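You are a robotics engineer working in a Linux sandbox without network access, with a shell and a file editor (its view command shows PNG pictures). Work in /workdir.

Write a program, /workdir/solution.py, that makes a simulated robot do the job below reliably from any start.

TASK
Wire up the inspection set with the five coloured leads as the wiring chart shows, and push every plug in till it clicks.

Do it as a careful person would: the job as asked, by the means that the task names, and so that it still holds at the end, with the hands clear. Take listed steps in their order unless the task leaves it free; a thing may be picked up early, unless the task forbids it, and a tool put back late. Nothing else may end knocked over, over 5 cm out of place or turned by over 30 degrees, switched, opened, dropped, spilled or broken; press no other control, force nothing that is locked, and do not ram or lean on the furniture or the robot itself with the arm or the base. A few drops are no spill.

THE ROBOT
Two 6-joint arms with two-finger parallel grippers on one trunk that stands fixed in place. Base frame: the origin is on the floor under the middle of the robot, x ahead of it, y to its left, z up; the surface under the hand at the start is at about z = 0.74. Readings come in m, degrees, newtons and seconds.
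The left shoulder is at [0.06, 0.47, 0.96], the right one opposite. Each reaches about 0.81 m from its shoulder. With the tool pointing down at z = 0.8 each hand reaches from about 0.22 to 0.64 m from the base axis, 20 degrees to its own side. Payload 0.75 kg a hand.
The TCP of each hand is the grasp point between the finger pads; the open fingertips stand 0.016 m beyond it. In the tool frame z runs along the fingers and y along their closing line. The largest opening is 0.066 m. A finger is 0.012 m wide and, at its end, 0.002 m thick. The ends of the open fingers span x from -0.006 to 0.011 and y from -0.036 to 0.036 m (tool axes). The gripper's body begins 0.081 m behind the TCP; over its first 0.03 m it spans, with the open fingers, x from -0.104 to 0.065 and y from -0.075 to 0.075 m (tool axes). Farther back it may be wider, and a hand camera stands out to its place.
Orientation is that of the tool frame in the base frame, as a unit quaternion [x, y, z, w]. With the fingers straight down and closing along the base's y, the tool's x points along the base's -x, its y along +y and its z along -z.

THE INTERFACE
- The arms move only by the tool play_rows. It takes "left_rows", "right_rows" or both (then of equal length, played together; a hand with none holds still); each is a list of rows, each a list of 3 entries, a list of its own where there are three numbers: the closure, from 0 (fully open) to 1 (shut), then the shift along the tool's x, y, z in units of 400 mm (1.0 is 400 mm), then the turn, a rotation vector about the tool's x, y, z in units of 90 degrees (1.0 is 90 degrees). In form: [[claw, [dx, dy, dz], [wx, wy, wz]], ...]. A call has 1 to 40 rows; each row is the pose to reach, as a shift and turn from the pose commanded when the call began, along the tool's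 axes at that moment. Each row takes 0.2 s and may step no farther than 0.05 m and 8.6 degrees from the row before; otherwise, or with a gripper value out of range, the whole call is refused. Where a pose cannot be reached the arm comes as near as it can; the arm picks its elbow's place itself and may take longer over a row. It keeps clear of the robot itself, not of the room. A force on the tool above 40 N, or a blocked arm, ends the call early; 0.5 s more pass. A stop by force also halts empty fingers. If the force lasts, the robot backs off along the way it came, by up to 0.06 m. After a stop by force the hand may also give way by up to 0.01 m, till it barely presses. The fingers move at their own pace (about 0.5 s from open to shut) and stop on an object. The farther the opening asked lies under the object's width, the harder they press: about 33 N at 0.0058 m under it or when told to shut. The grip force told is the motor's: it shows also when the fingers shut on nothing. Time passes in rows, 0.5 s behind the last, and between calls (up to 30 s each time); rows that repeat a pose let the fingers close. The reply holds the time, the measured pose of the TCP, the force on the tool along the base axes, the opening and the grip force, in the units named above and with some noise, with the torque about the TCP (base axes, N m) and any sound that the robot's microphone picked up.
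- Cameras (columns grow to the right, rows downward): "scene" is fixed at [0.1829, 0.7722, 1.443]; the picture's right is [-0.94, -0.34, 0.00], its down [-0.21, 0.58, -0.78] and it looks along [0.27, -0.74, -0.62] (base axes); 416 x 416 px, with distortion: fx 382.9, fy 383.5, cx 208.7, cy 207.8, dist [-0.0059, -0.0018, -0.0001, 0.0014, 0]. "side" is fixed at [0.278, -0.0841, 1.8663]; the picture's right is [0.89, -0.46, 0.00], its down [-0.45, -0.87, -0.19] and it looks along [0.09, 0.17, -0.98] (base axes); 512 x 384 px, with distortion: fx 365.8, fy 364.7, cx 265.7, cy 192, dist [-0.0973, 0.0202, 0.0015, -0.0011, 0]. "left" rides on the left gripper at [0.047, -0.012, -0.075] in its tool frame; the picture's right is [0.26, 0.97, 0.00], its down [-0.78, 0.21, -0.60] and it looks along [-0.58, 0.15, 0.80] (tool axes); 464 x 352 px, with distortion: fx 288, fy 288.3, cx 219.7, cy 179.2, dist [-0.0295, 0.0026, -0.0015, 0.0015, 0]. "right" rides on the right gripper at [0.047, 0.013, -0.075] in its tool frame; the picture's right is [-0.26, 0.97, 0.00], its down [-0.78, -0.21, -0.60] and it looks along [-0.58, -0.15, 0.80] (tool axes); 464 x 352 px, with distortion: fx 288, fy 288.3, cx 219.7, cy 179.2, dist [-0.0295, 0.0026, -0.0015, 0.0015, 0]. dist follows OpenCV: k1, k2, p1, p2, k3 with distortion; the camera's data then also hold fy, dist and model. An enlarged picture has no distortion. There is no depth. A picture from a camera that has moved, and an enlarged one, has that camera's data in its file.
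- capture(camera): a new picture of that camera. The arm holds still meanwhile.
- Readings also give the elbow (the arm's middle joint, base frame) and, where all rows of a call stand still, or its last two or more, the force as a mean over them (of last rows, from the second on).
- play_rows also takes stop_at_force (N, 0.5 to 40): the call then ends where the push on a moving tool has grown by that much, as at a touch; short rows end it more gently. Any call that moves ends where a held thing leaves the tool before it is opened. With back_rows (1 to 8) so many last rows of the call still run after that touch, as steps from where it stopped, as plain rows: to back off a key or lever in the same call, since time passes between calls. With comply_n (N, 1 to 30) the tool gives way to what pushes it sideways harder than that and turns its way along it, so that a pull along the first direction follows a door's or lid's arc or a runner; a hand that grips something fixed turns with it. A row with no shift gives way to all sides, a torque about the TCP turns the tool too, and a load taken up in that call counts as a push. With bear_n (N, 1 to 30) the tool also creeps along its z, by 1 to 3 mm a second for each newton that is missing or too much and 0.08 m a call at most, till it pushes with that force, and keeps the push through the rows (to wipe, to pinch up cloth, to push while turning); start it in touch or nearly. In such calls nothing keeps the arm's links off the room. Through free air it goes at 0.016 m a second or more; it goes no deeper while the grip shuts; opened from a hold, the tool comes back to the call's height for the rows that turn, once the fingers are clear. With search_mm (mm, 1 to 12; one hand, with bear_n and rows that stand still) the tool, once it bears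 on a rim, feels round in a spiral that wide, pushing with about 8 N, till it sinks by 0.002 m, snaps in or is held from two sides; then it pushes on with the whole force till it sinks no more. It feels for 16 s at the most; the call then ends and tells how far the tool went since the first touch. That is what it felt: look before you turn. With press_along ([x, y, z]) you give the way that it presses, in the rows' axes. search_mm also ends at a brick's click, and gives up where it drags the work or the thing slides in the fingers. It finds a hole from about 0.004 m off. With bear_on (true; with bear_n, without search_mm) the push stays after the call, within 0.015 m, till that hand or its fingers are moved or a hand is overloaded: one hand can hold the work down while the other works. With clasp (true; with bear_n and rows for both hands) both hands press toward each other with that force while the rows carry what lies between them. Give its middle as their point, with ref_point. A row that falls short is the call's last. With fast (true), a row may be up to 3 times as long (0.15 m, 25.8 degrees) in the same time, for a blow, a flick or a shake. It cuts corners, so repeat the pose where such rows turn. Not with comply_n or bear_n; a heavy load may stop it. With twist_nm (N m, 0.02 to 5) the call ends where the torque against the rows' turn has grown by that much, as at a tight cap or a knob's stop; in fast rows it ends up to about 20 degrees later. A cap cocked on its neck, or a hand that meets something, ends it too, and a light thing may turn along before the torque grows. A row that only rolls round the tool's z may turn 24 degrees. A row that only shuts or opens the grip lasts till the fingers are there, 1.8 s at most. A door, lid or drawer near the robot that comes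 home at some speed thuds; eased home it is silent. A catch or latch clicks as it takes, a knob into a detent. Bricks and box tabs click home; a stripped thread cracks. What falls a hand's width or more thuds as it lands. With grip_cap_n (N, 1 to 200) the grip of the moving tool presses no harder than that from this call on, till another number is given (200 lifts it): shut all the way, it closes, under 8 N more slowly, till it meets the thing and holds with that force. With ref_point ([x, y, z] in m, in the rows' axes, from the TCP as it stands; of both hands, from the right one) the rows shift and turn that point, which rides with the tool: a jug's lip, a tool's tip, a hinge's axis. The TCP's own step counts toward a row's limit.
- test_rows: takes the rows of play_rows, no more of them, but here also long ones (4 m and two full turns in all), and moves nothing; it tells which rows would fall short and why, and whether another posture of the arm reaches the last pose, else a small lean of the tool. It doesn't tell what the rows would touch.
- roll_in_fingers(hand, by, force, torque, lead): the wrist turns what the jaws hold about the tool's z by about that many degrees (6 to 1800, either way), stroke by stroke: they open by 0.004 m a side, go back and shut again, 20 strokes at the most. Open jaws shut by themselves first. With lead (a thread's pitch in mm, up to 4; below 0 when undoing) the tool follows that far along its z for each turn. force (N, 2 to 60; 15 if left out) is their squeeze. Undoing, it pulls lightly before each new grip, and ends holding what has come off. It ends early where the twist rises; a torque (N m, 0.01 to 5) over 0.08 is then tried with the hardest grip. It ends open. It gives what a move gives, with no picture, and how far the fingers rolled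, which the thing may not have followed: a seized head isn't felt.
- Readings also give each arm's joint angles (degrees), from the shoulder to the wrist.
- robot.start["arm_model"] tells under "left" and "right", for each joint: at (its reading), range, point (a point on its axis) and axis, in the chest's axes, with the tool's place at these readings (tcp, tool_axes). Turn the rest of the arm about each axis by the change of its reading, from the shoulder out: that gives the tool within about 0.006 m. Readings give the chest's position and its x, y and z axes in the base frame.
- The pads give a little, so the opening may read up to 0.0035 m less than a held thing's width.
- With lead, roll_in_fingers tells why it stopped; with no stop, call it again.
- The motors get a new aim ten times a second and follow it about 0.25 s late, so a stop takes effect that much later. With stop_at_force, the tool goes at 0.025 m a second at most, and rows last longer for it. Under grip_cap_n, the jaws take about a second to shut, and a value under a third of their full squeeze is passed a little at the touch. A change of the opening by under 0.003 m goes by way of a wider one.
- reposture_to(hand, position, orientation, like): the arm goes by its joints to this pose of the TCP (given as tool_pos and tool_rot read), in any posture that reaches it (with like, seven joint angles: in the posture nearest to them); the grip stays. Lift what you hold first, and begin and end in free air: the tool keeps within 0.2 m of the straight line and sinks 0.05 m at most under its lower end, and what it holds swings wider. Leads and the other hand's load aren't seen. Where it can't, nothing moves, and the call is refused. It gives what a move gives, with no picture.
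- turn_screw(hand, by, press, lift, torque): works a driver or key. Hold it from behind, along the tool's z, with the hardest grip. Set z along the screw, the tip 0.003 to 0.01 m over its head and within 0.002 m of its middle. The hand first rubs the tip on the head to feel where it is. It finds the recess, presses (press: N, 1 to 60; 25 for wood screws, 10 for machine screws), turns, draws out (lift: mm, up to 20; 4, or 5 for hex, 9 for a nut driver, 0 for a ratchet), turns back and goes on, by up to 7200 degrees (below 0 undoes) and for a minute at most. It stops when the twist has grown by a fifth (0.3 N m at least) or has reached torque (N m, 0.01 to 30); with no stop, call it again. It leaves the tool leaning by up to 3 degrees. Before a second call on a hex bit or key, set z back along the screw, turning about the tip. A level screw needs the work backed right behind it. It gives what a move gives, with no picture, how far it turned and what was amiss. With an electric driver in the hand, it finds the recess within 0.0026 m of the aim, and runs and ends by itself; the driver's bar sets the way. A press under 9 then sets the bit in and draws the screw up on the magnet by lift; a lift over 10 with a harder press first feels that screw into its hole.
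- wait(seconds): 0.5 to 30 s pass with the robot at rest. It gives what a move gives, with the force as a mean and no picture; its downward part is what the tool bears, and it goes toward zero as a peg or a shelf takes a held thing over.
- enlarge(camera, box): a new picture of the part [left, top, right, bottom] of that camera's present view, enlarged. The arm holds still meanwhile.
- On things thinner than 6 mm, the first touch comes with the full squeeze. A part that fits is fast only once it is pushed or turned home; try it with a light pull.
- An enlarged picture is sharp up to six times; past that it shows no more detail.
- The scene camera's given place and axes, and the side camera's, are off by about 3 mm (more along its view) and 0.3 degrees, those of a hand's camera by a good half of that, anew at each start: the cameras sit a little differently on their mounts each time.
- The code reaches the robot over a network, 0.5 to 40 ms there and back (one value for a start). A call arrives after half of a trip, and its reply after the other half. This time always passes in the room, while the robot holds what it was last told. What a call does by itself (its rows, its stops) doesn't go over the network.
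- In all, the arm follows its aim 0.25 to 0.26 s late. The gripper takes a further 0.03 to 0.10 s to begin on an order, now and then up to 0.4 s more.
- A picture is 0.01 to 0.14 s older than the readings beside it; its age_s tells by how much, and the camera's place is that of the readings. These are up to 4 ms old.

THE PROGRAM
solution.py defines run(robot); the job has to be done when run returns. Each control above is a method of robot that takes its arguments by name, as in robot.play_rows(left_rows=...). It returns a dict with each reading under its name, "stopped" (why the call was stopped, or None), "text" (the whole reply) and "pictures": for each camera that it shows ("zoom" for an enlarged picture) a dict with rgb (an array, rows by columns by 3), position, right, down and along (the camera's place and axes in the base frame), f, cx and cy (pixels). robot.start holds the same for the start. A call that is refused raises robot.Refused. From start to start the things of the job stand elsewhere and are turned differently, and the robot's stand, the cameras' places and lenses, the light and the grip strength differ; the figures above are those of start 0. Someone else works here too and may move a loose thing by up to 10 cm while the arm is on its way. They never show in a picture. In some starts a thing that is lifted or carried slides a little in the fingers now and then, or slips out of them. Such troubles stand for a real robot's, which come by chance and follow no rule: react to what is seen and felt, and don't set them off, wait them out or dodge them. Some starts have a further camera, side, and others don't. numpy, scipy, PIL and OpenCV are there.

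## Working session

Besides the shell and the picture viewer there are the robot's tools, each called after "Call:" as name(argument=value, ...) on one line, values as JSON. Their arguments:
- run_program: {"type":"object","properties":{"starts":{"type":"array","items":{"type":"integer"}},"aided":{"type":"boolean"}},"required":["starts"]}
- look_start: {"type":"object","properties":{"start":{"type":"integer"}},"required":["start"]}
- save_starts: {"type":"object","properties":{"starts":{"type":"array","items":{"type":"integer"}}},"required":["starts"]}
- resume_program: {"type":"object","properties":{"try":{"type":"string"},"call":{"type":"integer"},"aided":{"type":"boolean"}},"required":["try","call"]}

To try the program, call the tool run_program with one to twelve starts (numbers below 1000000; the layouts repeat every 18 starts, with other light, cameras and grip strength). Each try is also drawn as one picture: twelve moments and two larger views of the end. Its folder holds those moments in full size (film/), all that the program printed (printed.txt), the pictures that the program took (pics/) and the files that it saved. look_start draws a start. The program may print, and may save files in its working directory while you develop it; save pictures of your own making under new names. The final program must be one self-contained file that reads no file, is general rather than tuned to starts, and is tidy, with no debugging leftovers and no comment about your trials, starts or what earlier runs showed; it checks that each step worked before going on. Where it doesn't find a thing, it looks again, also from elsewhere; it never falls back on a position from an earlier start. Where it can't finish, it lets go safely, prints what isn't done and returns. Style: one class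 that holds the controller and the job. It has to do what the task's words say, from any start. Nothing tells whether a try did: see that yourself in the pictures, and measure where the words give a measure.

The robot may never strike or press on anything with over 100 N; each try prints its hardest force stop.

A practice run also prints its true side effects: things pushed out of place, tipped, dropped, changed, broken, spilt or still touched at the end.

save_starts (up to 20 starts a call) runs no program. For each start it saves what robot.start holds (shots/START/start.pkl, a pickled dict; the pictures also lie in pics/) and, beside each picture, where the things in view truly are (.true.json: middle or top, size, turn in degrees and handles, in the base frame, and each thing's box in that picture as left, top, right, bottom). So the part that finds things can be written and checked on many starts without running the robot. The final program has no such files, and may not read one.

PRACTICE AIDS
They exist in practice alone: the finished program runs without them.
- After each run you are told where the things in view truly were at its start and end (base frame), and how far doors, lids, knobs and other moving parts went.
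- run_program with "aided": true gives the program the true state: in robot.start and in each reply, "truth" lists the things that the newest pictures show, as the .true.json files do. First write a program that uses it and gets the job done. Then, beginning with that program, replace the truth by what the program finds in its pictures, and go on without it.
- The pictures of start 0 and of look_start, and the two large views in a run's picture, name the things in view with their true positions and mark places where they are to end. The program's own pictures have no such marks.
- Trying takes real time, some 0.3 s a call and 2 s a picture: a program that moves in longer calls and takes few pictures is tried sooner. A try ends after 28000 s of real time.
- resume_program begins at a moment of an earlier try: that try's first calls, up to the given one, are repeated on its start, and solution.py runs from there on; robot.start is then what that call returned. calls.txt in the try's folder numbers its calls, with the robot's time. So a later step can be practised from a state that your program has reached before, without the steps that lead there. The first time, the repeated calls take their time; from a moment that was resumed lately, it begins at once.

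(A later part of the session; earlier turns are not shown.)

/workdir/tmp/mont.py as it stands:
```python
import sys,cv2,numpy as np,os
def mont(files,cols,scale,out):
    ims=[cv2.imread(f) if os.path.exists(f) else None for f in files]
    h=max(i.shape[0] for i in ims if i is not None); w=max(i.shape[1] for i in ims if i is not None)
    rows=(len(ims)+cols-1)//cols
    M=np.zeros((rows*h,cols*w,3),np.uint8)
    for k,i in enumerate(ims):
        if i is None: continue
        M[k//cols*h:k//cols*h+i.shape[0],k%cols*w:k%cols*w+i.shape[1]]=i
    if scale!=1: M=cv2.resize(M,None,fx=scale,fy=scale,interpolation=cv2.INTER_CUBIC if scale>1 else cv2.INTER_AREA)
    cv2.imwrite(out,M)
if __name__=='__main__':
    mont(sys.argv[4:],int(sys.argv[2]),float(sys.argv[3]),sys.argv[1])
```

Call:
run_program(starts=[0], aided=true)

```text
start 0: the program ran to its end; ended at 18 s after 22 calls; force stops 0; side effects: none; picture: runs/003_start0/film.png
truly, at the start (base frame, m): red lead middle [0.383, 0.244, 0.743]; red plug middle [0.453, 0.342, 0.747], turned -51.0 degrees; red plug middle [0.493, 0.292, 0.747], turned -51.0 degrees; white lead middle [0.362, 0.096, 0.743]; white plug middle [0.463, 0.166, 0.746], turned -71.0 degrees; white plug middle [0.484, 0.106, 0.746], turned -71.0 degrees; yellow lead middle [0.37, 0.01, 0.743]; yellow plug middle [0.482, 0.062, 0.746], turned -80.0 degrees; yellow plug middle [0.492, -0.001, 0.746], turned -80.0 degrees; green lead middle [0.316, -0.132, 0.743]; green plug middle [0.438, -0.114, 0.747], turned -97.0 degrees; green plug middle [0.43, -0.178, 0.747], turned -97.0 degrees; blue lead middle [0.227, -0.283, 0.742]; blue plug middle [0.335, -0.23, 0.746], turned -80.0 degrees; blue plug middle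 [0.347, -0.293, 0.746], turned -79.0 degrees
truly, at the end (base frame, m): red lead middle [0.383, 0.244, 0.743]; red plug middle [0.453, 0.342, 0.747], turned -51.0 degrees; red plug middle [0.493, 0.292, 0.747], turned -51.0 degrees; white lead middle [0.362, 0.096, 0.743]; white plug middle [0.463, 0.166, 0.746], turned -71.0 degrees; white plug middle [0.484, 0.106, 0.746], turned -71.0 degrees; yellow lead middle [0.37, 0.01, 0.743]; yellow plug middle [0.482, 0.062, 0.746], turned -80.0 degrees; yellow plug middle [0.492, -0.001, 0.746], turned -80.0 degrees; green lead middle [0.316, -0.132, 0.743]; green plug middle [0.438, -0.114, 0.747], turned -97.0 degrees; green plug middle [0.43, -0.178, 0.747], turned -97.0 degrees; blue lead middle [0.227, -0.283, 0.742]; blue plug middle [0.335, -0.23, 0.746], turned -80.0 degrees; blue plug middle [0.347, -0.293, 0.746], turned -79.0 degrees; wiring chart middle [0.803, 0.077, 0.888], turned -91.0 degrees
 [0.002, 1.0, -0.006, -0.011]
right_force: [4.5, 4.4, -2.4]
right_ft_torque: [-0.1, 0.1, -0.01]
right_width: 0.0663
right_gripper_force: 0.0
right_joint angles: [46.1, 35.2, 0.0, 91.4, 0.5, 54.9, 45.9]
right_elbow: [0.2141, -0.3105, 1.1723]
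right joints allow a turn about the tool's z of: [130.0, -220.0]
chest position: [-0.0, 0.0, 0.9599]
chest axes: [[1.0, 0.0, 0.0], [0.0, 1.0, 0.0], [0.0, 0.0, 1.0]]
dict_keys(['stopped', 'text', 'time', 'left_tool_pos', 'left_tool_rot', 'left_force', 'left_ft_torque', 'left_width', 'left_gripper_force', 'left_joint angles', 'left_elbow', 'right_tool_pos', 'right_tool_rot', 'right_force', 'right_ft_torque', 'right_width', 'right_gripper_force', 'right_joint angles', 'right_elbow', "right joints allow a turn about the tool's z of", 'chest position', 'chest axes', 'truth', 'pictures']) dict_keys([])
2.00 times; it has an f, cx and cy of its own
{'position': array([ 0.3308, -0.1256,  0.869 ]), 'right': array([ 0.2594,  0.9657, -0.0165]), 'down': array([ 0.7884, -0.2018,  0.5811]), 'along': array([ 0.5578, -0.1637, -0.8137]), 'f': 575.8, 'cx': 221.7, 'cy': 261.2, 'age_s': 0.021, 'rgb': (354, 464, 3)}
cmd [0.38, -0.14, 0.8] [0. 1. 0. 0.]
time: 18.1
left_tool_pos: [0.3995, 0.248, 0.893]
left_tool_rot: [0.0, 1.0, 0.003, -0.01]
left_force: [2.8, -2.7, -1.9]
left_mean force: [3.11, -2.04, -0.81]
left_ft_torque: [0.06, 0.06, -0.02]
left_width: 0.0661
left_gripper_force: 0.1
left_joint angles: [33.1, 16.6, 0.0, 100.7, 0.3, 63.8, 32.9]
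left_elbow: [0.181, 0.3924, 1.2295]
right_tool_pos: [0.3751, -0.1401, 0.7927]
right_tool_rot: [0.002, 1.0, -0.006, -0.009]
right_force: [2.4, 2.2, -2.9]
right_mean force: [3.2, 3.02, -2.16]
right_ft_torque: [-0.02, 0.07, -0.04]
right_width: 0.0003
right_gripper_force: 25.5
right_joint angles: [46.2, 34.9, 0.0, 91.9, 0.3, 54.5, 46.2]
right_elbow: [0.2149, -0.3147, 1.173]
right joints allow a turn about the tool's z of: [130.0, -220.0]
chest position: [-0.0, 0.0, 0.9599]
chest axes: [[1.0, 0.0, 0.0], [0.0, 1.0, 0.0], [0.0, 0.0, 1.0]]
dict_keys(['stopped', 'text', 'time', 'left_tool_pos', 'left_tool_rot', 'left_force', 'left_mean force', 'left_ft_torque', 'left_width', 'left_gripper_force', 'left_joint angles', 'left_elbow', 'right_tool_pos', 'right_tool_rot', 'right_force', 'right_mean force', 'right_ft_torque', 'right_width', 'right_gripper_force', 'right_joint angles', 'right_elbow', "right joints allow a turn about the tool's z of", 'chest position', 'chest axes', 'truth', 'pictures']) dict_keys([])
```

```bash
cd /workdir; ls runs/003_start0 runs/003_start0/*/; cat runs/003_start0/calls.txt; grep -E "cmd|tool_pos|tool_rot" runs/003_start0/printed.txt | head -60; python3 tmp/mont.py tmp/a.png 4 1 $(ls runs/003_start0/pics/*.png | grep -v 000_)
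```

```text
runs/003_start0:
calls.txt
film
film.png
pics
printed.txt
solution.py

runs/003_start0/film/:
00_0s.png
01_0s.png
02_7s.png
03_7s.png
04_7s.png
05_7s.png
06_14s.png
07_14s.png
08_14s.png
09_14s.png
10_18s.png
11_18s.png

runs/003_start0/pics/:
000_left.json
000_left.png
000_right.json
000_right.png
000_scene.json
000_scene.png
000_side.json
000_side.png
003_left.json
003_left.png
004_zoom.json
004_zoom.png
007_left.json
007_left.png
008_zoom.json
008_zoom.png
010_left.json
010_left.png
011_zoom.json
011_zoom.png
015_right.json
015_right.png
016_zoom.json
016_zoom.png
018_right.json
018_right.png
019_zoom.json
019_zoom.png
021_right.json
021_right.png
022_zoom.json
022_zoom.png
024_right.json
024_right.png
1 2.2 s play_rows
2 4.1 s play_rows
3 4.2 s capture
4 4.2 s enlarge
5 6.8 s play_rows
6 6.8 s capture
7 6.8 s enlarge
8 8.6 s play_rows
9 8.6 s capture
10 8.7 s enlarge
11 10.6 s play_rows
12 13.6 s play_rows
13 13.6 s capture
14 13.7 s enlarge
15 15.2 s play_rows
16 15.2 s capture
17 15.3 s enlarge
18 16.6 s play_rows
19 16.7 s capture
20 16.7 s enlarge
21 18.1 s play_rows
22 18.1 s capture
cmd [0.3, -0.3, 1.0] [0. 1. 0. 0.]
left_tool_pos: [0.3593, 0.2145, 1.0492]
left_tool_rot: [0.0, 1.0, 0.003, -0.005]
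right_tool_pos: [0.2998, -0.2977, 0.9958]
right_tool_rot: [0.001, 1.0, 0.0, -0.006]
dict_keys(['stopped', 'text', 'time', 'left_tool_pos', 'left_tool_rot', 'left_force', 'left_ft_torque', 'left_width', 'left_gripper_force', 'left_joint angles', 'left_elbow', 'right_tool_pos', 'right_tool_rot', 'right_force', 'right_ft_torque', 'right_width', 'right_gripper_force', 'right_joint angles', 'right_elbow', "right joints allow a turn about the tool's z of", 'chest position', 'chest axes', 'truth', 'pictures']) dict_keys([])
cmd [0.4, 0.05, 0.95] [0.    0.954 0.    0.301]
left_tool_pos: [0.3969, 0.0538, 0.9505]
left_tool_rot: [0.0, 0.955, 0.003, 0.297]
right_tool_pos: [0.2993, -0.2993, 0.995]
right_tool_rot: [0.002, 1.0, 0.0, -0.006]
dict_keys(['stopped', 'text', 'time', 'left_tool_pos', 'left_tool_rot', 'left_force', 'left_ft_torque', 'left_width', 'left_gripper_force', 'left_joint angles', 'left_elbow', 'right_tool_pos', 'right_tool_rot', 'right_force', 'right_ft_torque', 'right_width', 'right_gripper_force', 'right_joint angles', 'right_elbow', "left joints allow a turn about the tool's z of", 'chest position', 'chest axes', 'truth', 'pictures']) dict_keys([])
cmd [0.47, 0.25, 0.83] [0. 1. 0. 0.]
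left_tool_pos: [0.4685, 0.2477, 0.8315]
left_tool_rot: [0.001, 1.0, -0.003, 0.003]
right_tool_pos: [0.2992, -0.2995, 0.9949]
right_tool_rot: [0.002, 1.0, 0.0, -0.006]
dict_keys(['stopped', 'text', 'time', 'left_tool_pos', 'left_tool_rot', 'left_force', 'left_ft_torque', 'left_width', 'left_gripper_force', 'left_joint angles', 'left_elbow', 'right_tool_pos', 'right_tool_rot', 'right_force', 'right_ft_torque', 'right_width', 'right_gripper_force', 'right_joint angles', 'right_elbow', "left joints allow a turn about the tool's z of", 'chest position', 'chest axes', 'truth', 'pictures']) dict_keys([])
cmd [0.47, 0.08, 0.83] [0. 1. 0. 0.]
left_tool_pos: [0.4692, 0.0806, 0.8309]
left_tool_rot: [0.001, 1.0, -0.003, 0.0]
right_tool_pos: [0.2991, -0.2996, 0.9949]
right_tool_rot: [0.002, 1.0, 0.0, -0.006]
dict_keys(['stopped', 'text', 'time', 'left_tool_pos', 'left_tool_rot', 'left_force', 'left_ft_torque', 'left_width', 'left_gripper_force', 'left_joint angles', 'left_elbow', 'right_tool_pos', 'right_tool_rot', 'right_force', 'right_ft_torque', 'right_width', 'right_gripper_force', 'right_joint angles', 'right_elbow', "left joints allow a turn about the tool's z of", 'chest position', 'chest axes', 'truth', 'pictures']) dict_keys([])
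cmd [0.4, 0.25, 0.9] [0. 1. 0. 0.]
left_tool_pos: [0.4002, 0.2465, 0.8924]
left_tool_rot: [0.001, 1.0, 0.004, -0.01]
right_tool_pos: [0.299, -0.2997, 0.9949]
right_tool_rot: [0.002, 1.0, 0.001, -0.006]
dict_keys(['stopped', 'text', 'time', 'left_tool_pos', 'left_tool_rot', 'left_force', 'left_ft_torque', 'left_width', 'left_gripper_force', 'left_joint angles', 'left_elbow', 'right_tool_pos', 'right_tool_rot', 'right_force', 'right_ft_torque', 'right_width', 'right_gripper_force', 'right_joint angles', 'right_elbow', "left joints allow a turn about the tool's z of", 'chest position', 'chest axes', 'truth', 'pictures']) dict_keys([])
cmd [0.47, -0.04, 0.83] [0. 1. 0. 0.]
left_tool_pos: [0.3997, 0.2478, 0.8926]
left_tool_rot: [0.0, 1.0, 0.004, -0.01]
right_tool_pos: [0.4697, -0.0405, 0.8327]
right_tool_rot: [0.001, 1.0, 0.004, -0.002]
dict_keys(['stopped', 'text', 'time', 'left_tool_pos', 'left_tool_rot', 'left_force', 'left_ft_torque', 'left_width', 'left_gripper_force', 'left_joint angles', 'left_elbow', 'right_tool_pos', 'right_tool_rot', 'right_force', 'right_ft_torque', 'right_width', 'right_gripper_force', 'right_joint angles', 'right_elbow', "right joints allow a turn about the tool's z of", 'chest position', 'chest axes', 'truth', 'pictures']) dict_keys([])
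cmd [0.47, -0.18, 0.83] [0. 1. 0. 0.]
left_tool_pos: [0.3996, 0.2479, 0.8927]
left_tool_rot: [0.0, 1.0, 0.004, -0.01]
right_tool_pos: [0.4669, -0.1801, 0.8167]
right_tool_rot: [0.002, 1.0, -0.005, -0.014]
dict_keys(['stopped', 'text', 'time', 'left_tool_pos', 'left_tool_rot', 'left_force', 'left_ft_torque', 'left_width', 'left_gripper_force', 'left_joint angles', 'left_elbow', 'right_tool_pos', 'right_tool_rot', 'right_force', 'right_ft_torque', 'right_width', 'right_gripper_force', 'right_joint angles', 'right_elbow', "right joints allow a turn about the tool's z of", 'chest position', 'chest axes', 'truth', 'pictures']) dict_keys([])
cmd [0.38, -0.14, 0.8] [0. 1. 0. 0.]
left_tool_pos: [0.3995, 0.2479, 0.8928]
left_tool_rot: [0.0, 1.0, 0.003, -0.01]
right_tool_pos: [0.3764, -0.1395, 0.7927]
right_tool_rot: [0.002, 1.0, -0.006, -0.011]
dict_keys(['stopped', 'text', 'time', 'left_tool_pos', 'left_tool_rot', 'left_force', 'left_ft_torque', 'left_width', 'left_gripper_force', 'left_joint angles', 'left_elbow', 'right_tool_pos', 'right_tool_rot', 'right_force', 'right_ft_torque', 'right_width', 'right_gripper_force', 'right_joint angles', 'right_elbow', "right joints allow a turn about the tool's z of", 'chest position', 'chest axes', 'truth', 'pictures']) dict_keys([])
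cmd [0.38, -0.14, 0.8] [0. 1. 0. 0.]
left_tool_pos: [0.3995, 0.248, 0.893]
left_tool_rot: [0.0, 1.0, 0.003, -0.01]
right_tool_pos: [0.3751, -0.1401, 0.7927]
right_tool_rot: [0.002, 1.0, -0.006, -0.009]
dict_keys(['stopped', 'text', 'time', 'left_tool_pos', 'left_tool_rot', 'left_force', 'left_mean force', 'left_ft_torque', 'left_width', 'left_gripper_force', 'left_joint angles', 'left_elbow', 'right_tool_pos', 'right_tool_rot', 'right_force', 'right_mean force', 'right_ft_torque', 'right_width', 'right_gripper_force', 'right_joint angles', 'right_elbow', "right joints allow a turn about the tool's z of", 'chest position', 'chest axes', 'truth', 'pictures']) dict_keys([])
```

View /workdir/tmp/a.png

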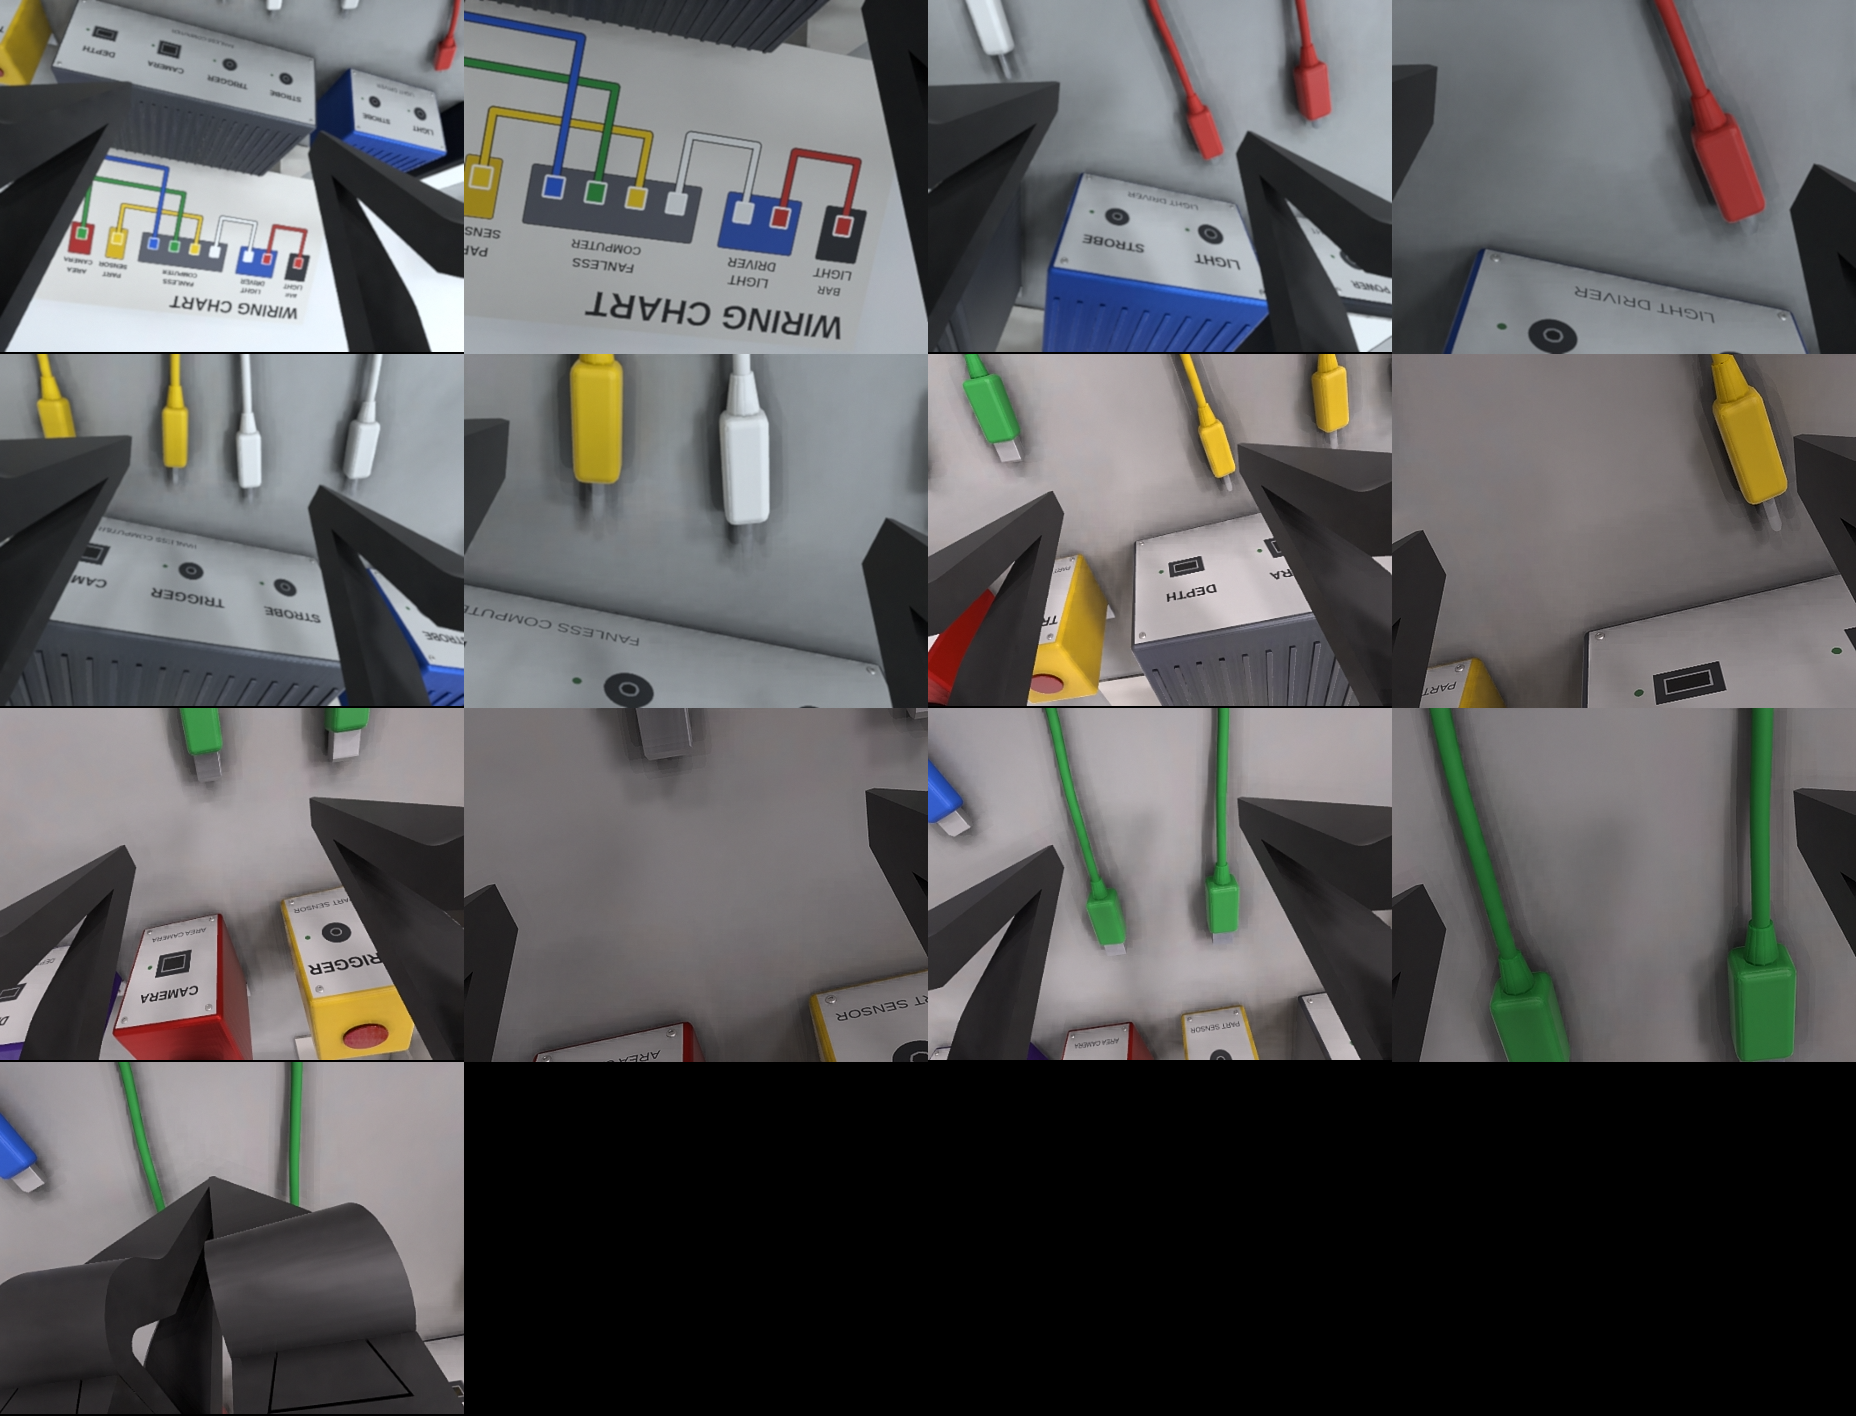

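```bash
cd /workdir; cat > devlog.py <<'E'
import pickle, numpy as np
class Logged:
    """wraps robot: keeps every call and reply"""
    def __init__(s, robot):
        s.r=robot; s.log=[('start',{},robot.start)]; s.start=robot.start; s.Refused=robot.Refused
    def __getattr__(s,n):
        f=getattr(s.r,n)
        def g(**k):
            r=f(**k); s.log.append((n,k,r)); return r
        return g
    def save(s,name='log.pkl'):
        pickle.dump(s.log,open(name,'wb'))
E
cat > tmp/common.py <<'E'
import numpy as np, pickle, os, sys
from scipy.spatial.transform import Rotation as Rot
D=Rot.from_quat([0,1,0,0])
def ori(tilt=0,yaw=0): return Rot.from_euler('z',yaw,degrees=True)*Rot.from_euler('y',-tilt,degrees=True)*D
class X:
    def __init__(s,robot):
        s.robot=robot; s.last=robot.start; s.log=[('start',{},robot.start,None)]
        s.cmd={h:s.pose(h) for h in('left','right')}; s.claw={'left':0,'right':0}; s.tag=''
    def pose(s,h): return np.array(s.last[h+'_tool_pos']),Rot.from_quat(s.last[h+'_tool_rot'])
    def call(s,n,**k):
        r=getattr(s.robot,n)(**k)
        if 'left_tool_pos' in r: s.last=r
        s.log.append((n,k,r,dict(tag=s.tag,cmd={h:(c[0].copy(),c[1].as_quat()) for h,c in s.cmd.items()},last={k:v for k,v in s.last.items() if k!='pictures'})))
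        return r
    def move(s,h,p,R=None,claw=None,step=0.03,hold=0,**kw):
        p0,R0=s.cmd[h]
        if R is None: R=R0
        if claw is not None: s.claw[h]=claw
        d=R0.inv().apply(np.array(p)-p0); w=(R0.inv()*R).as_rotvec()
        n=int(max(np.linalg.norm(d)/step,np.degrees(np.linalg.norm(w))/6))+1
        rows=[[s.claw[h],list(d*k/n/0.4),list(w*k/n/(np.pi/2))] for k in range(1,n+1)]
        rows+=[rows[-1]]*hold
        s.cmd[h]=(np.array(p,float),R)
        return s.call('play_rows',**{h+'_rows':rows},**kw)
    def cap(s,c): return s.call('capture',camera=c)['pictures'][c]
    def zoom(s,c,pic,P,k):
        d=np.array(P)-pic['position']; z=d@pic['along']
        u=pic['cx']+pic['f']*(d@pic['right'])/z; v=pic['cy']+pic['f']*(d@pic['down'])/z
        H,W=pic['rgb'].shape[:2]; w,h=W/k,H/k
        l=min(max(u-w/2,0),W-w); t=min(max(v-h/2,0),H-h)
        return s.call('enlarge',camera=c,box=[int(l),int(t),int(l+w),int(t+h)])['pictures']['zoom']
    def save(s): pickle.dump(s.log,open('log.pkl','wb'))
E
cat > tmp/e1.py <<'E'
def run(robot):
    print(os.getcwd(), os.listdir('.'), os.path.exists('/workdir/devlog.py'), __file__ if '__file__' in globals() else None)
    x=X(robot)
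    try:
        x.move('right',[0.3,-0.35,1.0],D)
        x.move('left',[0.3,0.4,1.0],D)
        for c in('scene','side'):
            pic=x.cap(c)
            for y in (0.33,0.15,0.0,-0.17): x.zoom(c,pic,[0.58,y,0.78],4)
        for h,ys in(('left',(0.37,0.26,0.14,0.04)),('right',(0.1,0.0,-0.08,-0.15,-0.23))):
            for y in ys:
                x.move(h,[0.45,y,0.87],ori(45))
                pic=x.cap(h); x.zoom(h,pic,[0.575,y,0.78],2.5)
            for y in ys[::-1]:
                x.move(h,[0.49,y,0.83],ori(20))
                pic=x.cap(h); x.zoom(h,pic,[0.575,y,0.78],2)
            for y in ys:
                x.move(h,[0.51,y,0.81],ori(0))
                pic=x.cap(h)
            x.move(h,[0.4,y,0.95],ori(0))
            x.move(h,[0.3,0.4 if h=='left' else -0.35,1.0],D)
    finally: x.save()
E
cat tmp/common.py tmp/e1.py > solution.py
```

```text
(no output)
```

Call:
run_program(starts=[0], aided=true)

```text
start 0: the program ran to its end; ended at 54 s after 88 calls; force stops 0; side effects: none; picture: runs/004_start0/film.png
truly, at the start (base frame, m): red lead middle [0.383, 0.244, 0.743]; red plug middle [0.453, 0.342, 0.747], turned -51.0 degrees; red plug middle [0.493, 0.292, 0.747], turned -51.0 degrees; white lead middle [0.362, 0.096, 0.743]; white plug middle [0.463, 0.166, 0.746], turned -71.0 degrees; white plug middle [0.484, 0.106, 0.746], turned -71.0 degrees; yellow lead middle [0.37, 0.01, 0.743]; yellow plug middle [0.482, 0.062, 0.746], turned -80.0 degrees; yellow plug middle [0.492, -0.001, 0.746], turned -80.0 degrees; green lead middle [0.316, -0.132, 0.743]; green plug middle [0.438, -0.114, 0.747], turned -97.0 degrees; green plug middle [0.43, -0.178, 0.747], turned -97.0 degrees; blue lead middle [0.227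, -0.283, 0.742]; blue plug middle [0.335, -0.23, 0.746], turned -80.0 degrees; blue plug middle [0.347, -0.293, 0.746], turned -79.0 degrees
truly, at the end (base frame, m): red lead middle [0.383, 0.244, 0.743]; red plug middle [0.453, 0.342, 0.747], turned -51.0 degrees; red plug middle [0.493, 0.292, 0.747], turned -51.0 degrees; white lead middle [0.362, 0.096, 0.743]; white plug middle [0.463, 0.166, 0.746], turned -71.0 degrees; white plug middle [0.484, 0.106, 0.746], turned -71.0 degrees; yellow lead middle [0.37, 0.01, 0.743]; yellow plug middle [0.482, 0.062, 0.746], turned -80.0 degrees; yellow plug middle [0.492, -0.001, 0.746], turned -80.0 degrees; green lead middle [0.316, -0.132, 0.743]; green plug middle [0.438, -0.114, 0.747], turned -97.0 degrees; green plug middle [0.43, -0.178, 0.747], turned -97.0 degrees; blue lead middle [0.227, -0.283, 0.742]; blue plug middle [0.335, -0.23, 0.746], turned -80.0 degrees; blue plug middle [0.347, -0.293, 0.746], turned -79.0 degrees; light diffuser middle [0.46, 0.75, 0.749], turned -90.0 degrees
/workdir/runs/004_start0 ['.link', 'solution.py', 'printed.txt', 'pics'] True solution.py
```

```bash
cd /workdir; ls runs/004_start0/pics/*.png | xargs -n1 basename | tr '\n' ' '; python3 tmp/mont.py tmp/a.png 4 1 $(ls runs/004_start0/pics/*zoom.png | sed -n '1,4p;9,12p;17,21p')
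```

```text
000_left.png 000_right.png 000_scene.png 000_side.png 003_scene.png 004_zoom.png 005_zoom.png 006_zoom.png 007_zoom.png 008_side.png 009_zoom.png 010_zoom.png 011_zoom.png 012_zoom.png 014_left.png 015_zoom.png 017_left.png 018_zoom.png 021_left.png 022_zoom.png 024_left.png 025_zoom.png 027_left.png 028_zoom.png 030_left.png 031_zoom.png 034_left.png 035_zoom.png 037_left.png 038_zoom.png 040_left.png 042_left.png 045_left.png 047_left.png 052_right.png 053_zoom.png 056_right.png 057_zoom.png 059_right.png 060_zoom.png 062_right.png 063_zoom.png 065_right.png 066_zoom.png 069_right.png 070_zoom.png 072_right.png 073_zoom.png 075_right.png 076_zoom.png 078_right.png 079_zoom.png 081_right.png 082_zoom.png 085_right.png 087_right.png 089_right.png 091_right.png 094_right.png 
```

View /workdir/tmp/a.png

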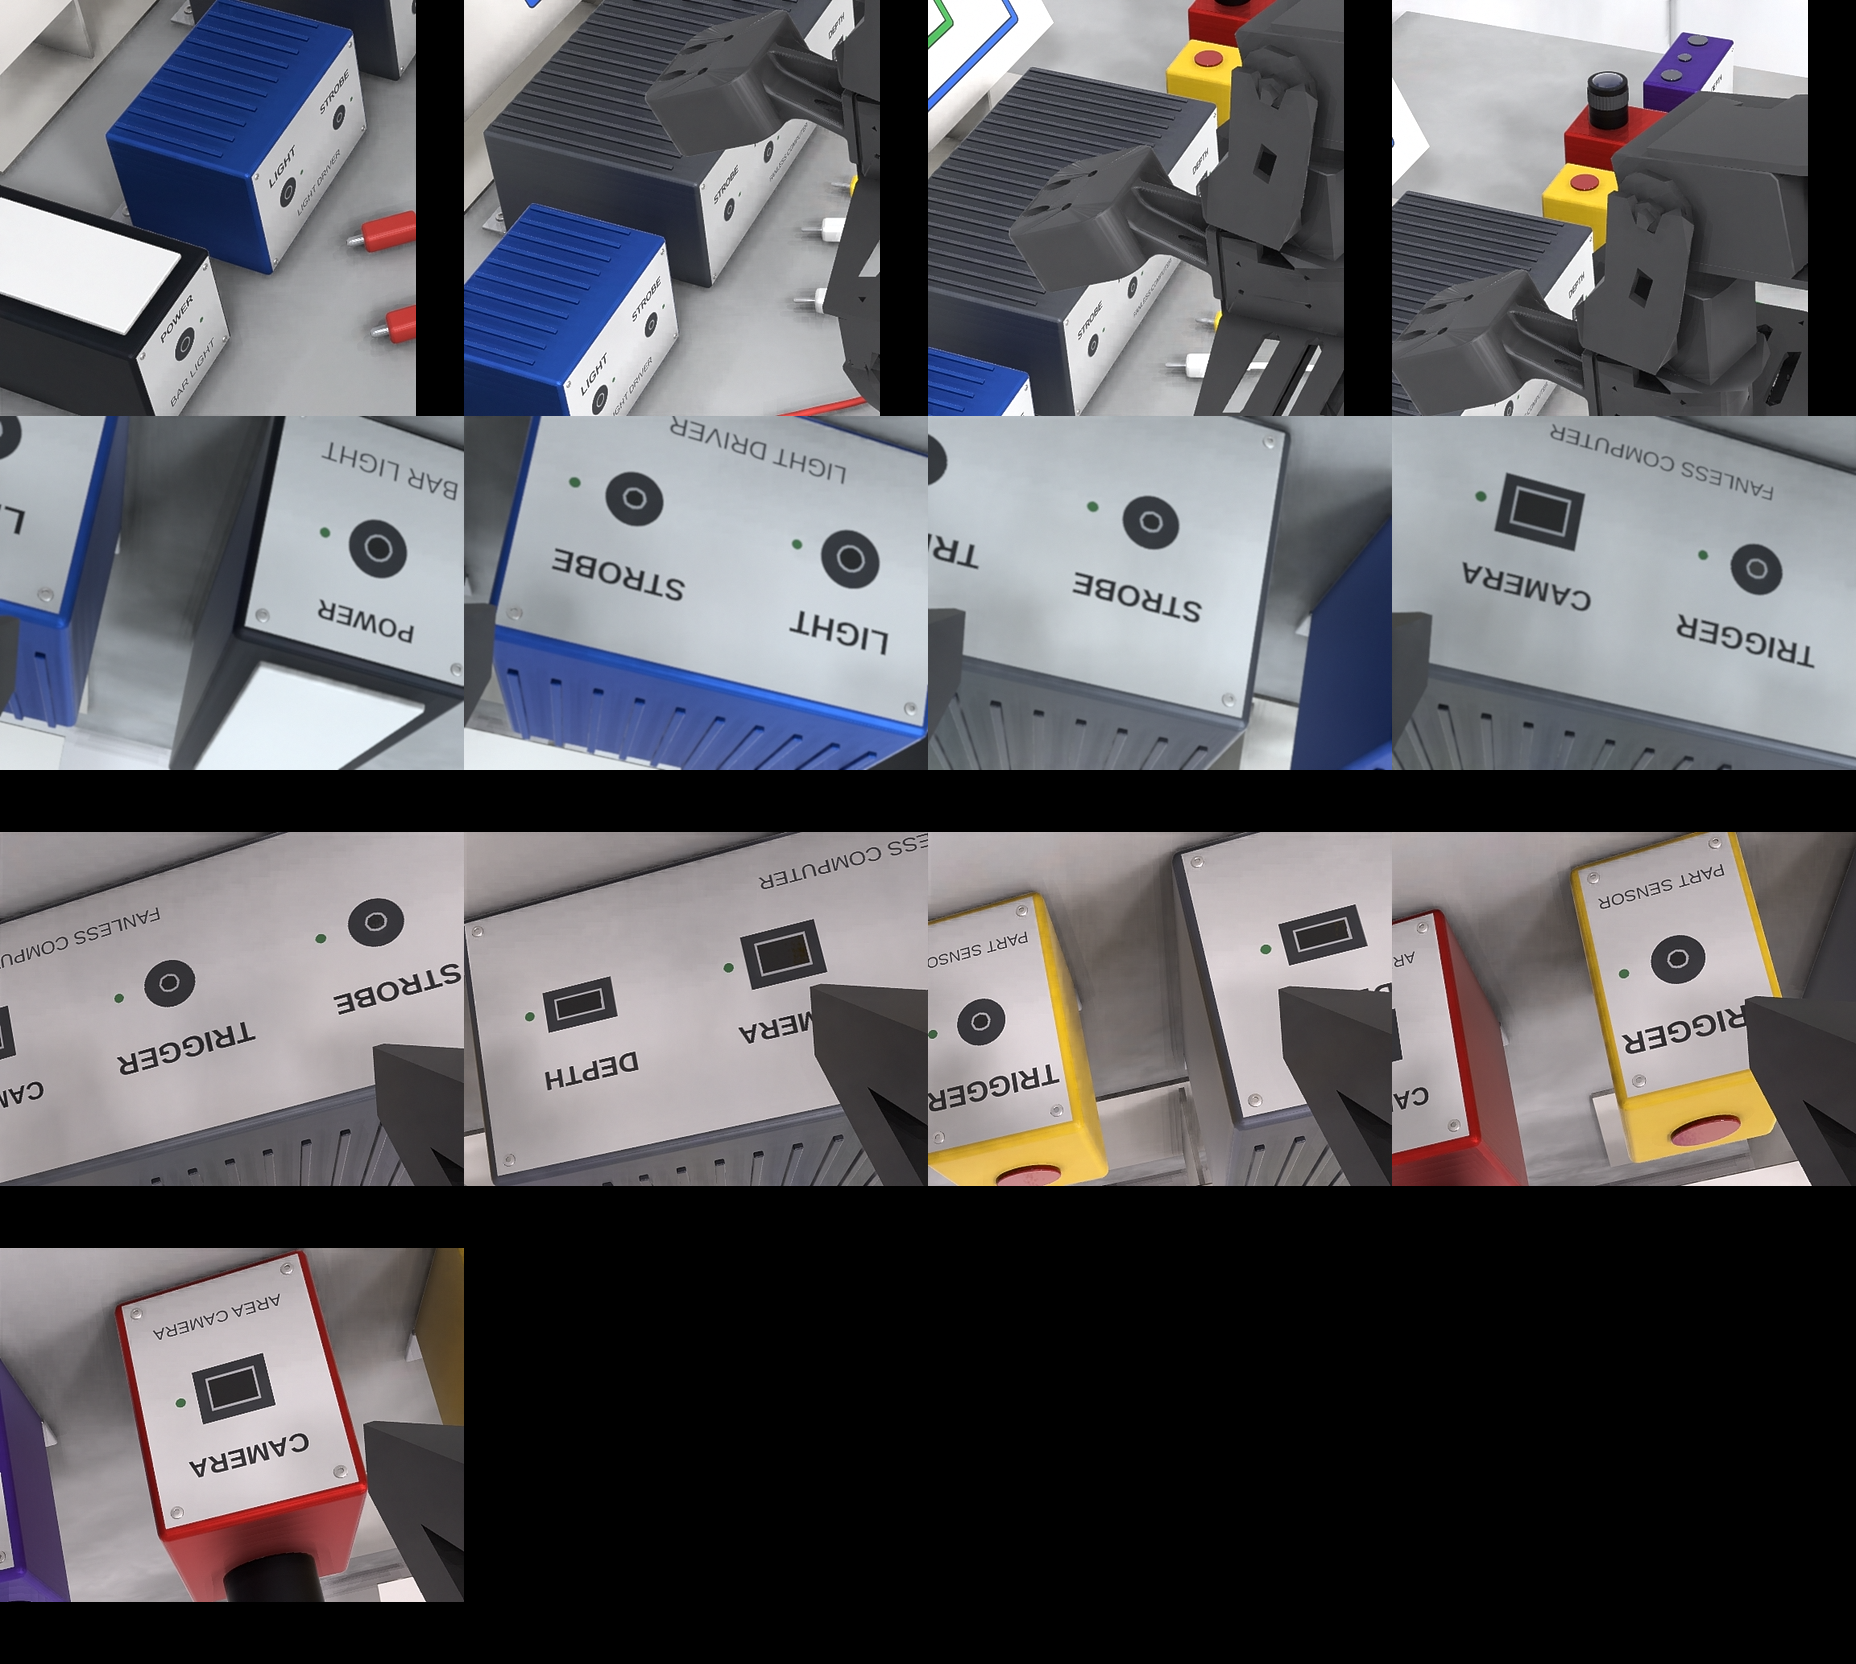

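```bash
cd /workdir; python3 tmp/mont.py tmp/a.png 4 1 runs/004_start0/pics/{014_left,017_left,021_left,024_left,052_right,059_right,062_right,065_right,040_left,042_left,087_right,089_right}.png
```

```text
(no output)
```

View /workdir/tmp/a.png

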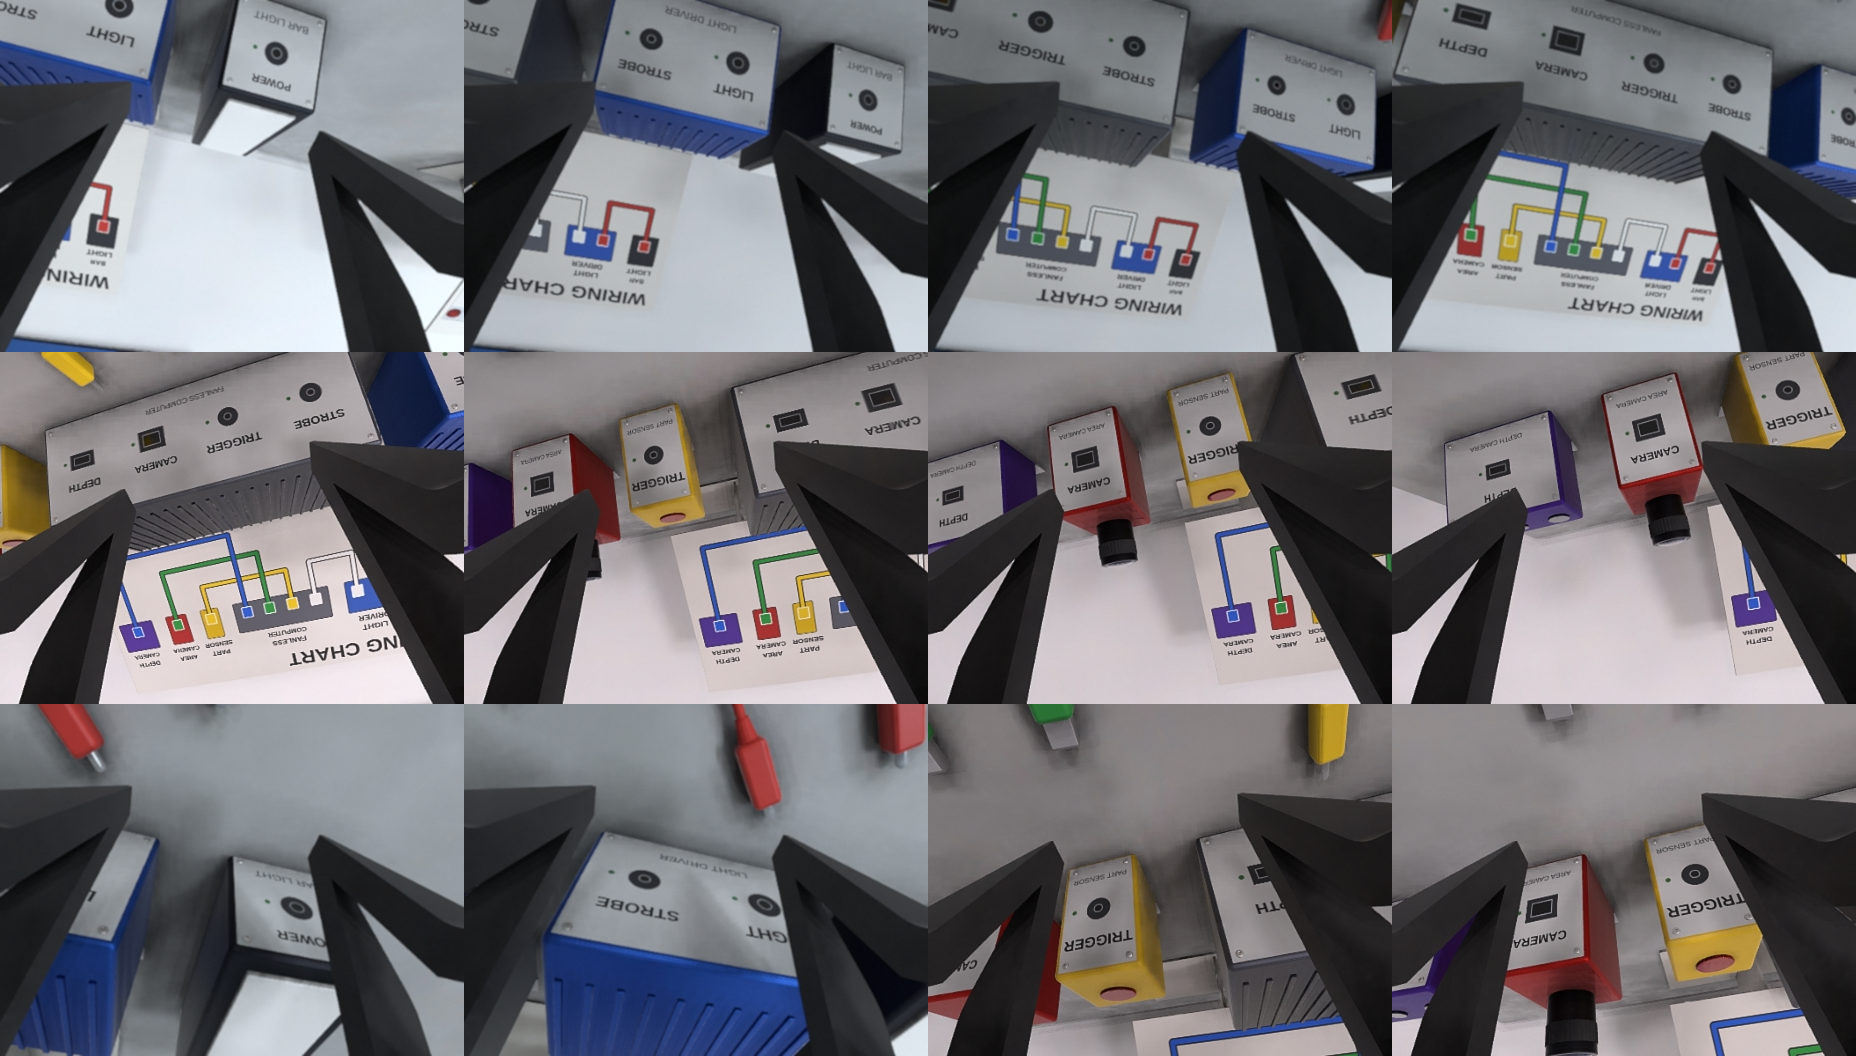

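```bash
cd /workdir; cat > tmp/g.py <<'E'
import pickle, numpy as np, cv2, json
from scipy.spatial.transform import Rotation as Rot
np.set_printoptions(precision=4,suppress=True,linewidth=170)
def ray(p,u,v):
    K=np.array([[p['f'],0,p['cx']],[0,p.get('fy',p['f']),p['cy']],[0,0,1]])
    x,y=cv2.undistortPoints(np.array([[[u,v]]],float),K,np.array(p.get('dist',[0]*5),float))[0,0]
    return np.array(p['right'])*x+np.array(p['down'])*y+np.array(p['along'])
def onz(p,u,v,z=0.74):
    d=ray(p,u,v); o=np.array(p['position']); return o+d*(z-o[2])/d[2]
def onplane(p,u,v,P,n):
    d=ray(p,u,v); o=np.array(p['position']); return o+d*((P-o)@n)/(d@n)
def J(run,n): return json.load(open(f'runs/{run}/pics/{n}.json'))
E
python3 - <<'E'
import sys; sys.path.insert(0,'tmp')
from g import *
p=J('004_start0','004_zoom')
a=onz(p,271,273); b=onz(p,366,128); print(a,b,np.linalg.norm(a-b))
n=np.cross(a-b,[0,0,1]); n/=np.linalg.norm(n)
for uv in[(251,177),(352,33),(288,191),(339,116)]: print(onplane(p,*uv,a,n))
a=onz(p,231,337); print('bar',a)
for uv in[(134,358),(208,254),(184,343)]: print(onplane(p,*uv,a,np.array([1,0,0])))
p=J('004_start0','005_zoom')
a=onz(p,246,287); print('pc',a)
for uv in[(233,183),(265,209),(304,151)]: print(onplane(p,*uv,a,np.array([1,0,0])))
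def tri(obs):
    A=np.zeros((3,3));b=np.zeros(3)
    for n,u,v in obs:
        p=J('004_start0',n); d=ray(p,u%464,v%352); d/=np.linalg.norm(d); M=np.eye(3)-np.outer(d,d); A+=M; b+=M@p['position']
    return np.linalg.solve(A,b)
print('power',tri([('014_left',276,53),('017_left',868,100),('040_left',297,907)]))
print('light',tri([('014_left',119,6),('017_left',737,63),('021_left',1346,104),('042_left',764,905)]))
print('dstrobe',tri([('017_left',651,39),('021_left',1277,85),('024_left',1842,116),('042_left',644,879)]))
print('cstrobe',tri([('021_left',1134,47),('024_left',1731,84)]))
print('ctrig',tri([('021_left',1040,21),('024_left',1654,63)]))
print('ccam',tri([('052_right',151,439),('059_right',881,398)]))
print('cdepth',tri([('052_right',82,460),('059_right',790,420),('062_right',1361,386)]))
print('sens',tri([('059_right',653,455),('062_right',1210,425),('065_right',1787,390),('087_right',1098,908)]))
print('area',tri([('059_right',542,484),('062_right',1085,459),('065_right',1648,429),('089_right',1541,908)]))
print('depth',tri([('062_right',953,495),('065_right',1498,469)]))
print('sens corners',tri([('059_right',620,414),('062_right',1169,389)]),tri([('059_right',679,405),('062_right',1231,375)]),tri([('059_right',631,501),('062_right',1183,471)]))
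print('area corners',tri([('062_right',1049,425),('065_right',1604,394)]),tri([('062_right',1114,408),('065_right',1675,374)]),tri([('062_right',1064,508),('065_right',1621,485)]))
print('depth corners',tri([('062_right',1001,442),('065_right',1548,412)]))
p=J('004_start0','065_right'); 
for uv in[(1446,445),(1548,412),(1560,503),(1446,530)]: print(onplane(p,uv[0]%464,uv[1]%352,tri([('062_right',953,495),('065_right',1498,469)]),np.array([1,0,0])))
print('pc corner',tri([('052_right',46,432),('059_right',732,390),('062_right',1297,355)]),tri([('052_right',52,521),('059_right',752,494)]))
E
```

```text
[0.5489 0.3316 0.74  ] [0.5491 0.2149 0.74  ] 0.11670773477004938
[0.5489 0.3303 0.8198]
[0.5491 0.2147 0.8211]
[0.549  0.3022 0.7774]
[0.549  0.2414 0.7774]
bar [0.5479 0.3763 0.74  ]
[0.5479 0.4432 0.8124]
[0.5479 0.3771 0.8119]
[0.5479 0.4099 0.7798]
pc [0.5489 0.1707 0.74  ]
[0.5489 0.1705 0.8287]
[0.5489 0.1357 0.7774]
[0.5489 0.0756 0.7779]
power [0.5495 0.4116 0.7693]
light [0.5406 0.2991 0.7773]
dstrobe [0.5506 0.2415 0.7711]
cstrobe [0.5414 0.1312 0.7789]
ctrig [0.537  0.0708 0.7821]
ccam [0.5442 0.0237 0.7829]
cdepth [ 0.5443 -0.0355  0.7827]
sens [ 0.546  -0.1344  0.7818]
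area [ 0.5466 -0.2285  0.783 ]
depth [ 0.5483 -0.347   0.7839]
sens corners [ 0.5505 -0.1566  0.7406] [ 0.5556 -0.1094  0.7411] [ 0.5549 -0.1583  0.8094]
area corners [ 0.5484 -0.2552  0.7455] [ 0.5512 -0.2011  0.7439] [ 0.5641 -0.2567  0.8123]
depth corners [ 0.5511 -0.3015  0.7458]
[ 0.5483 -0.3925  0.7499]
[ 0.5483 -0.3008  0.747 ]
[ 0.5483 -0.3009  0.8221]
[ 0.5483 -0.396   0.8225]
pc corner [ 0.5446 -0.0674  0.7481] [ 0.5489 -0.0697  0.8262]
```

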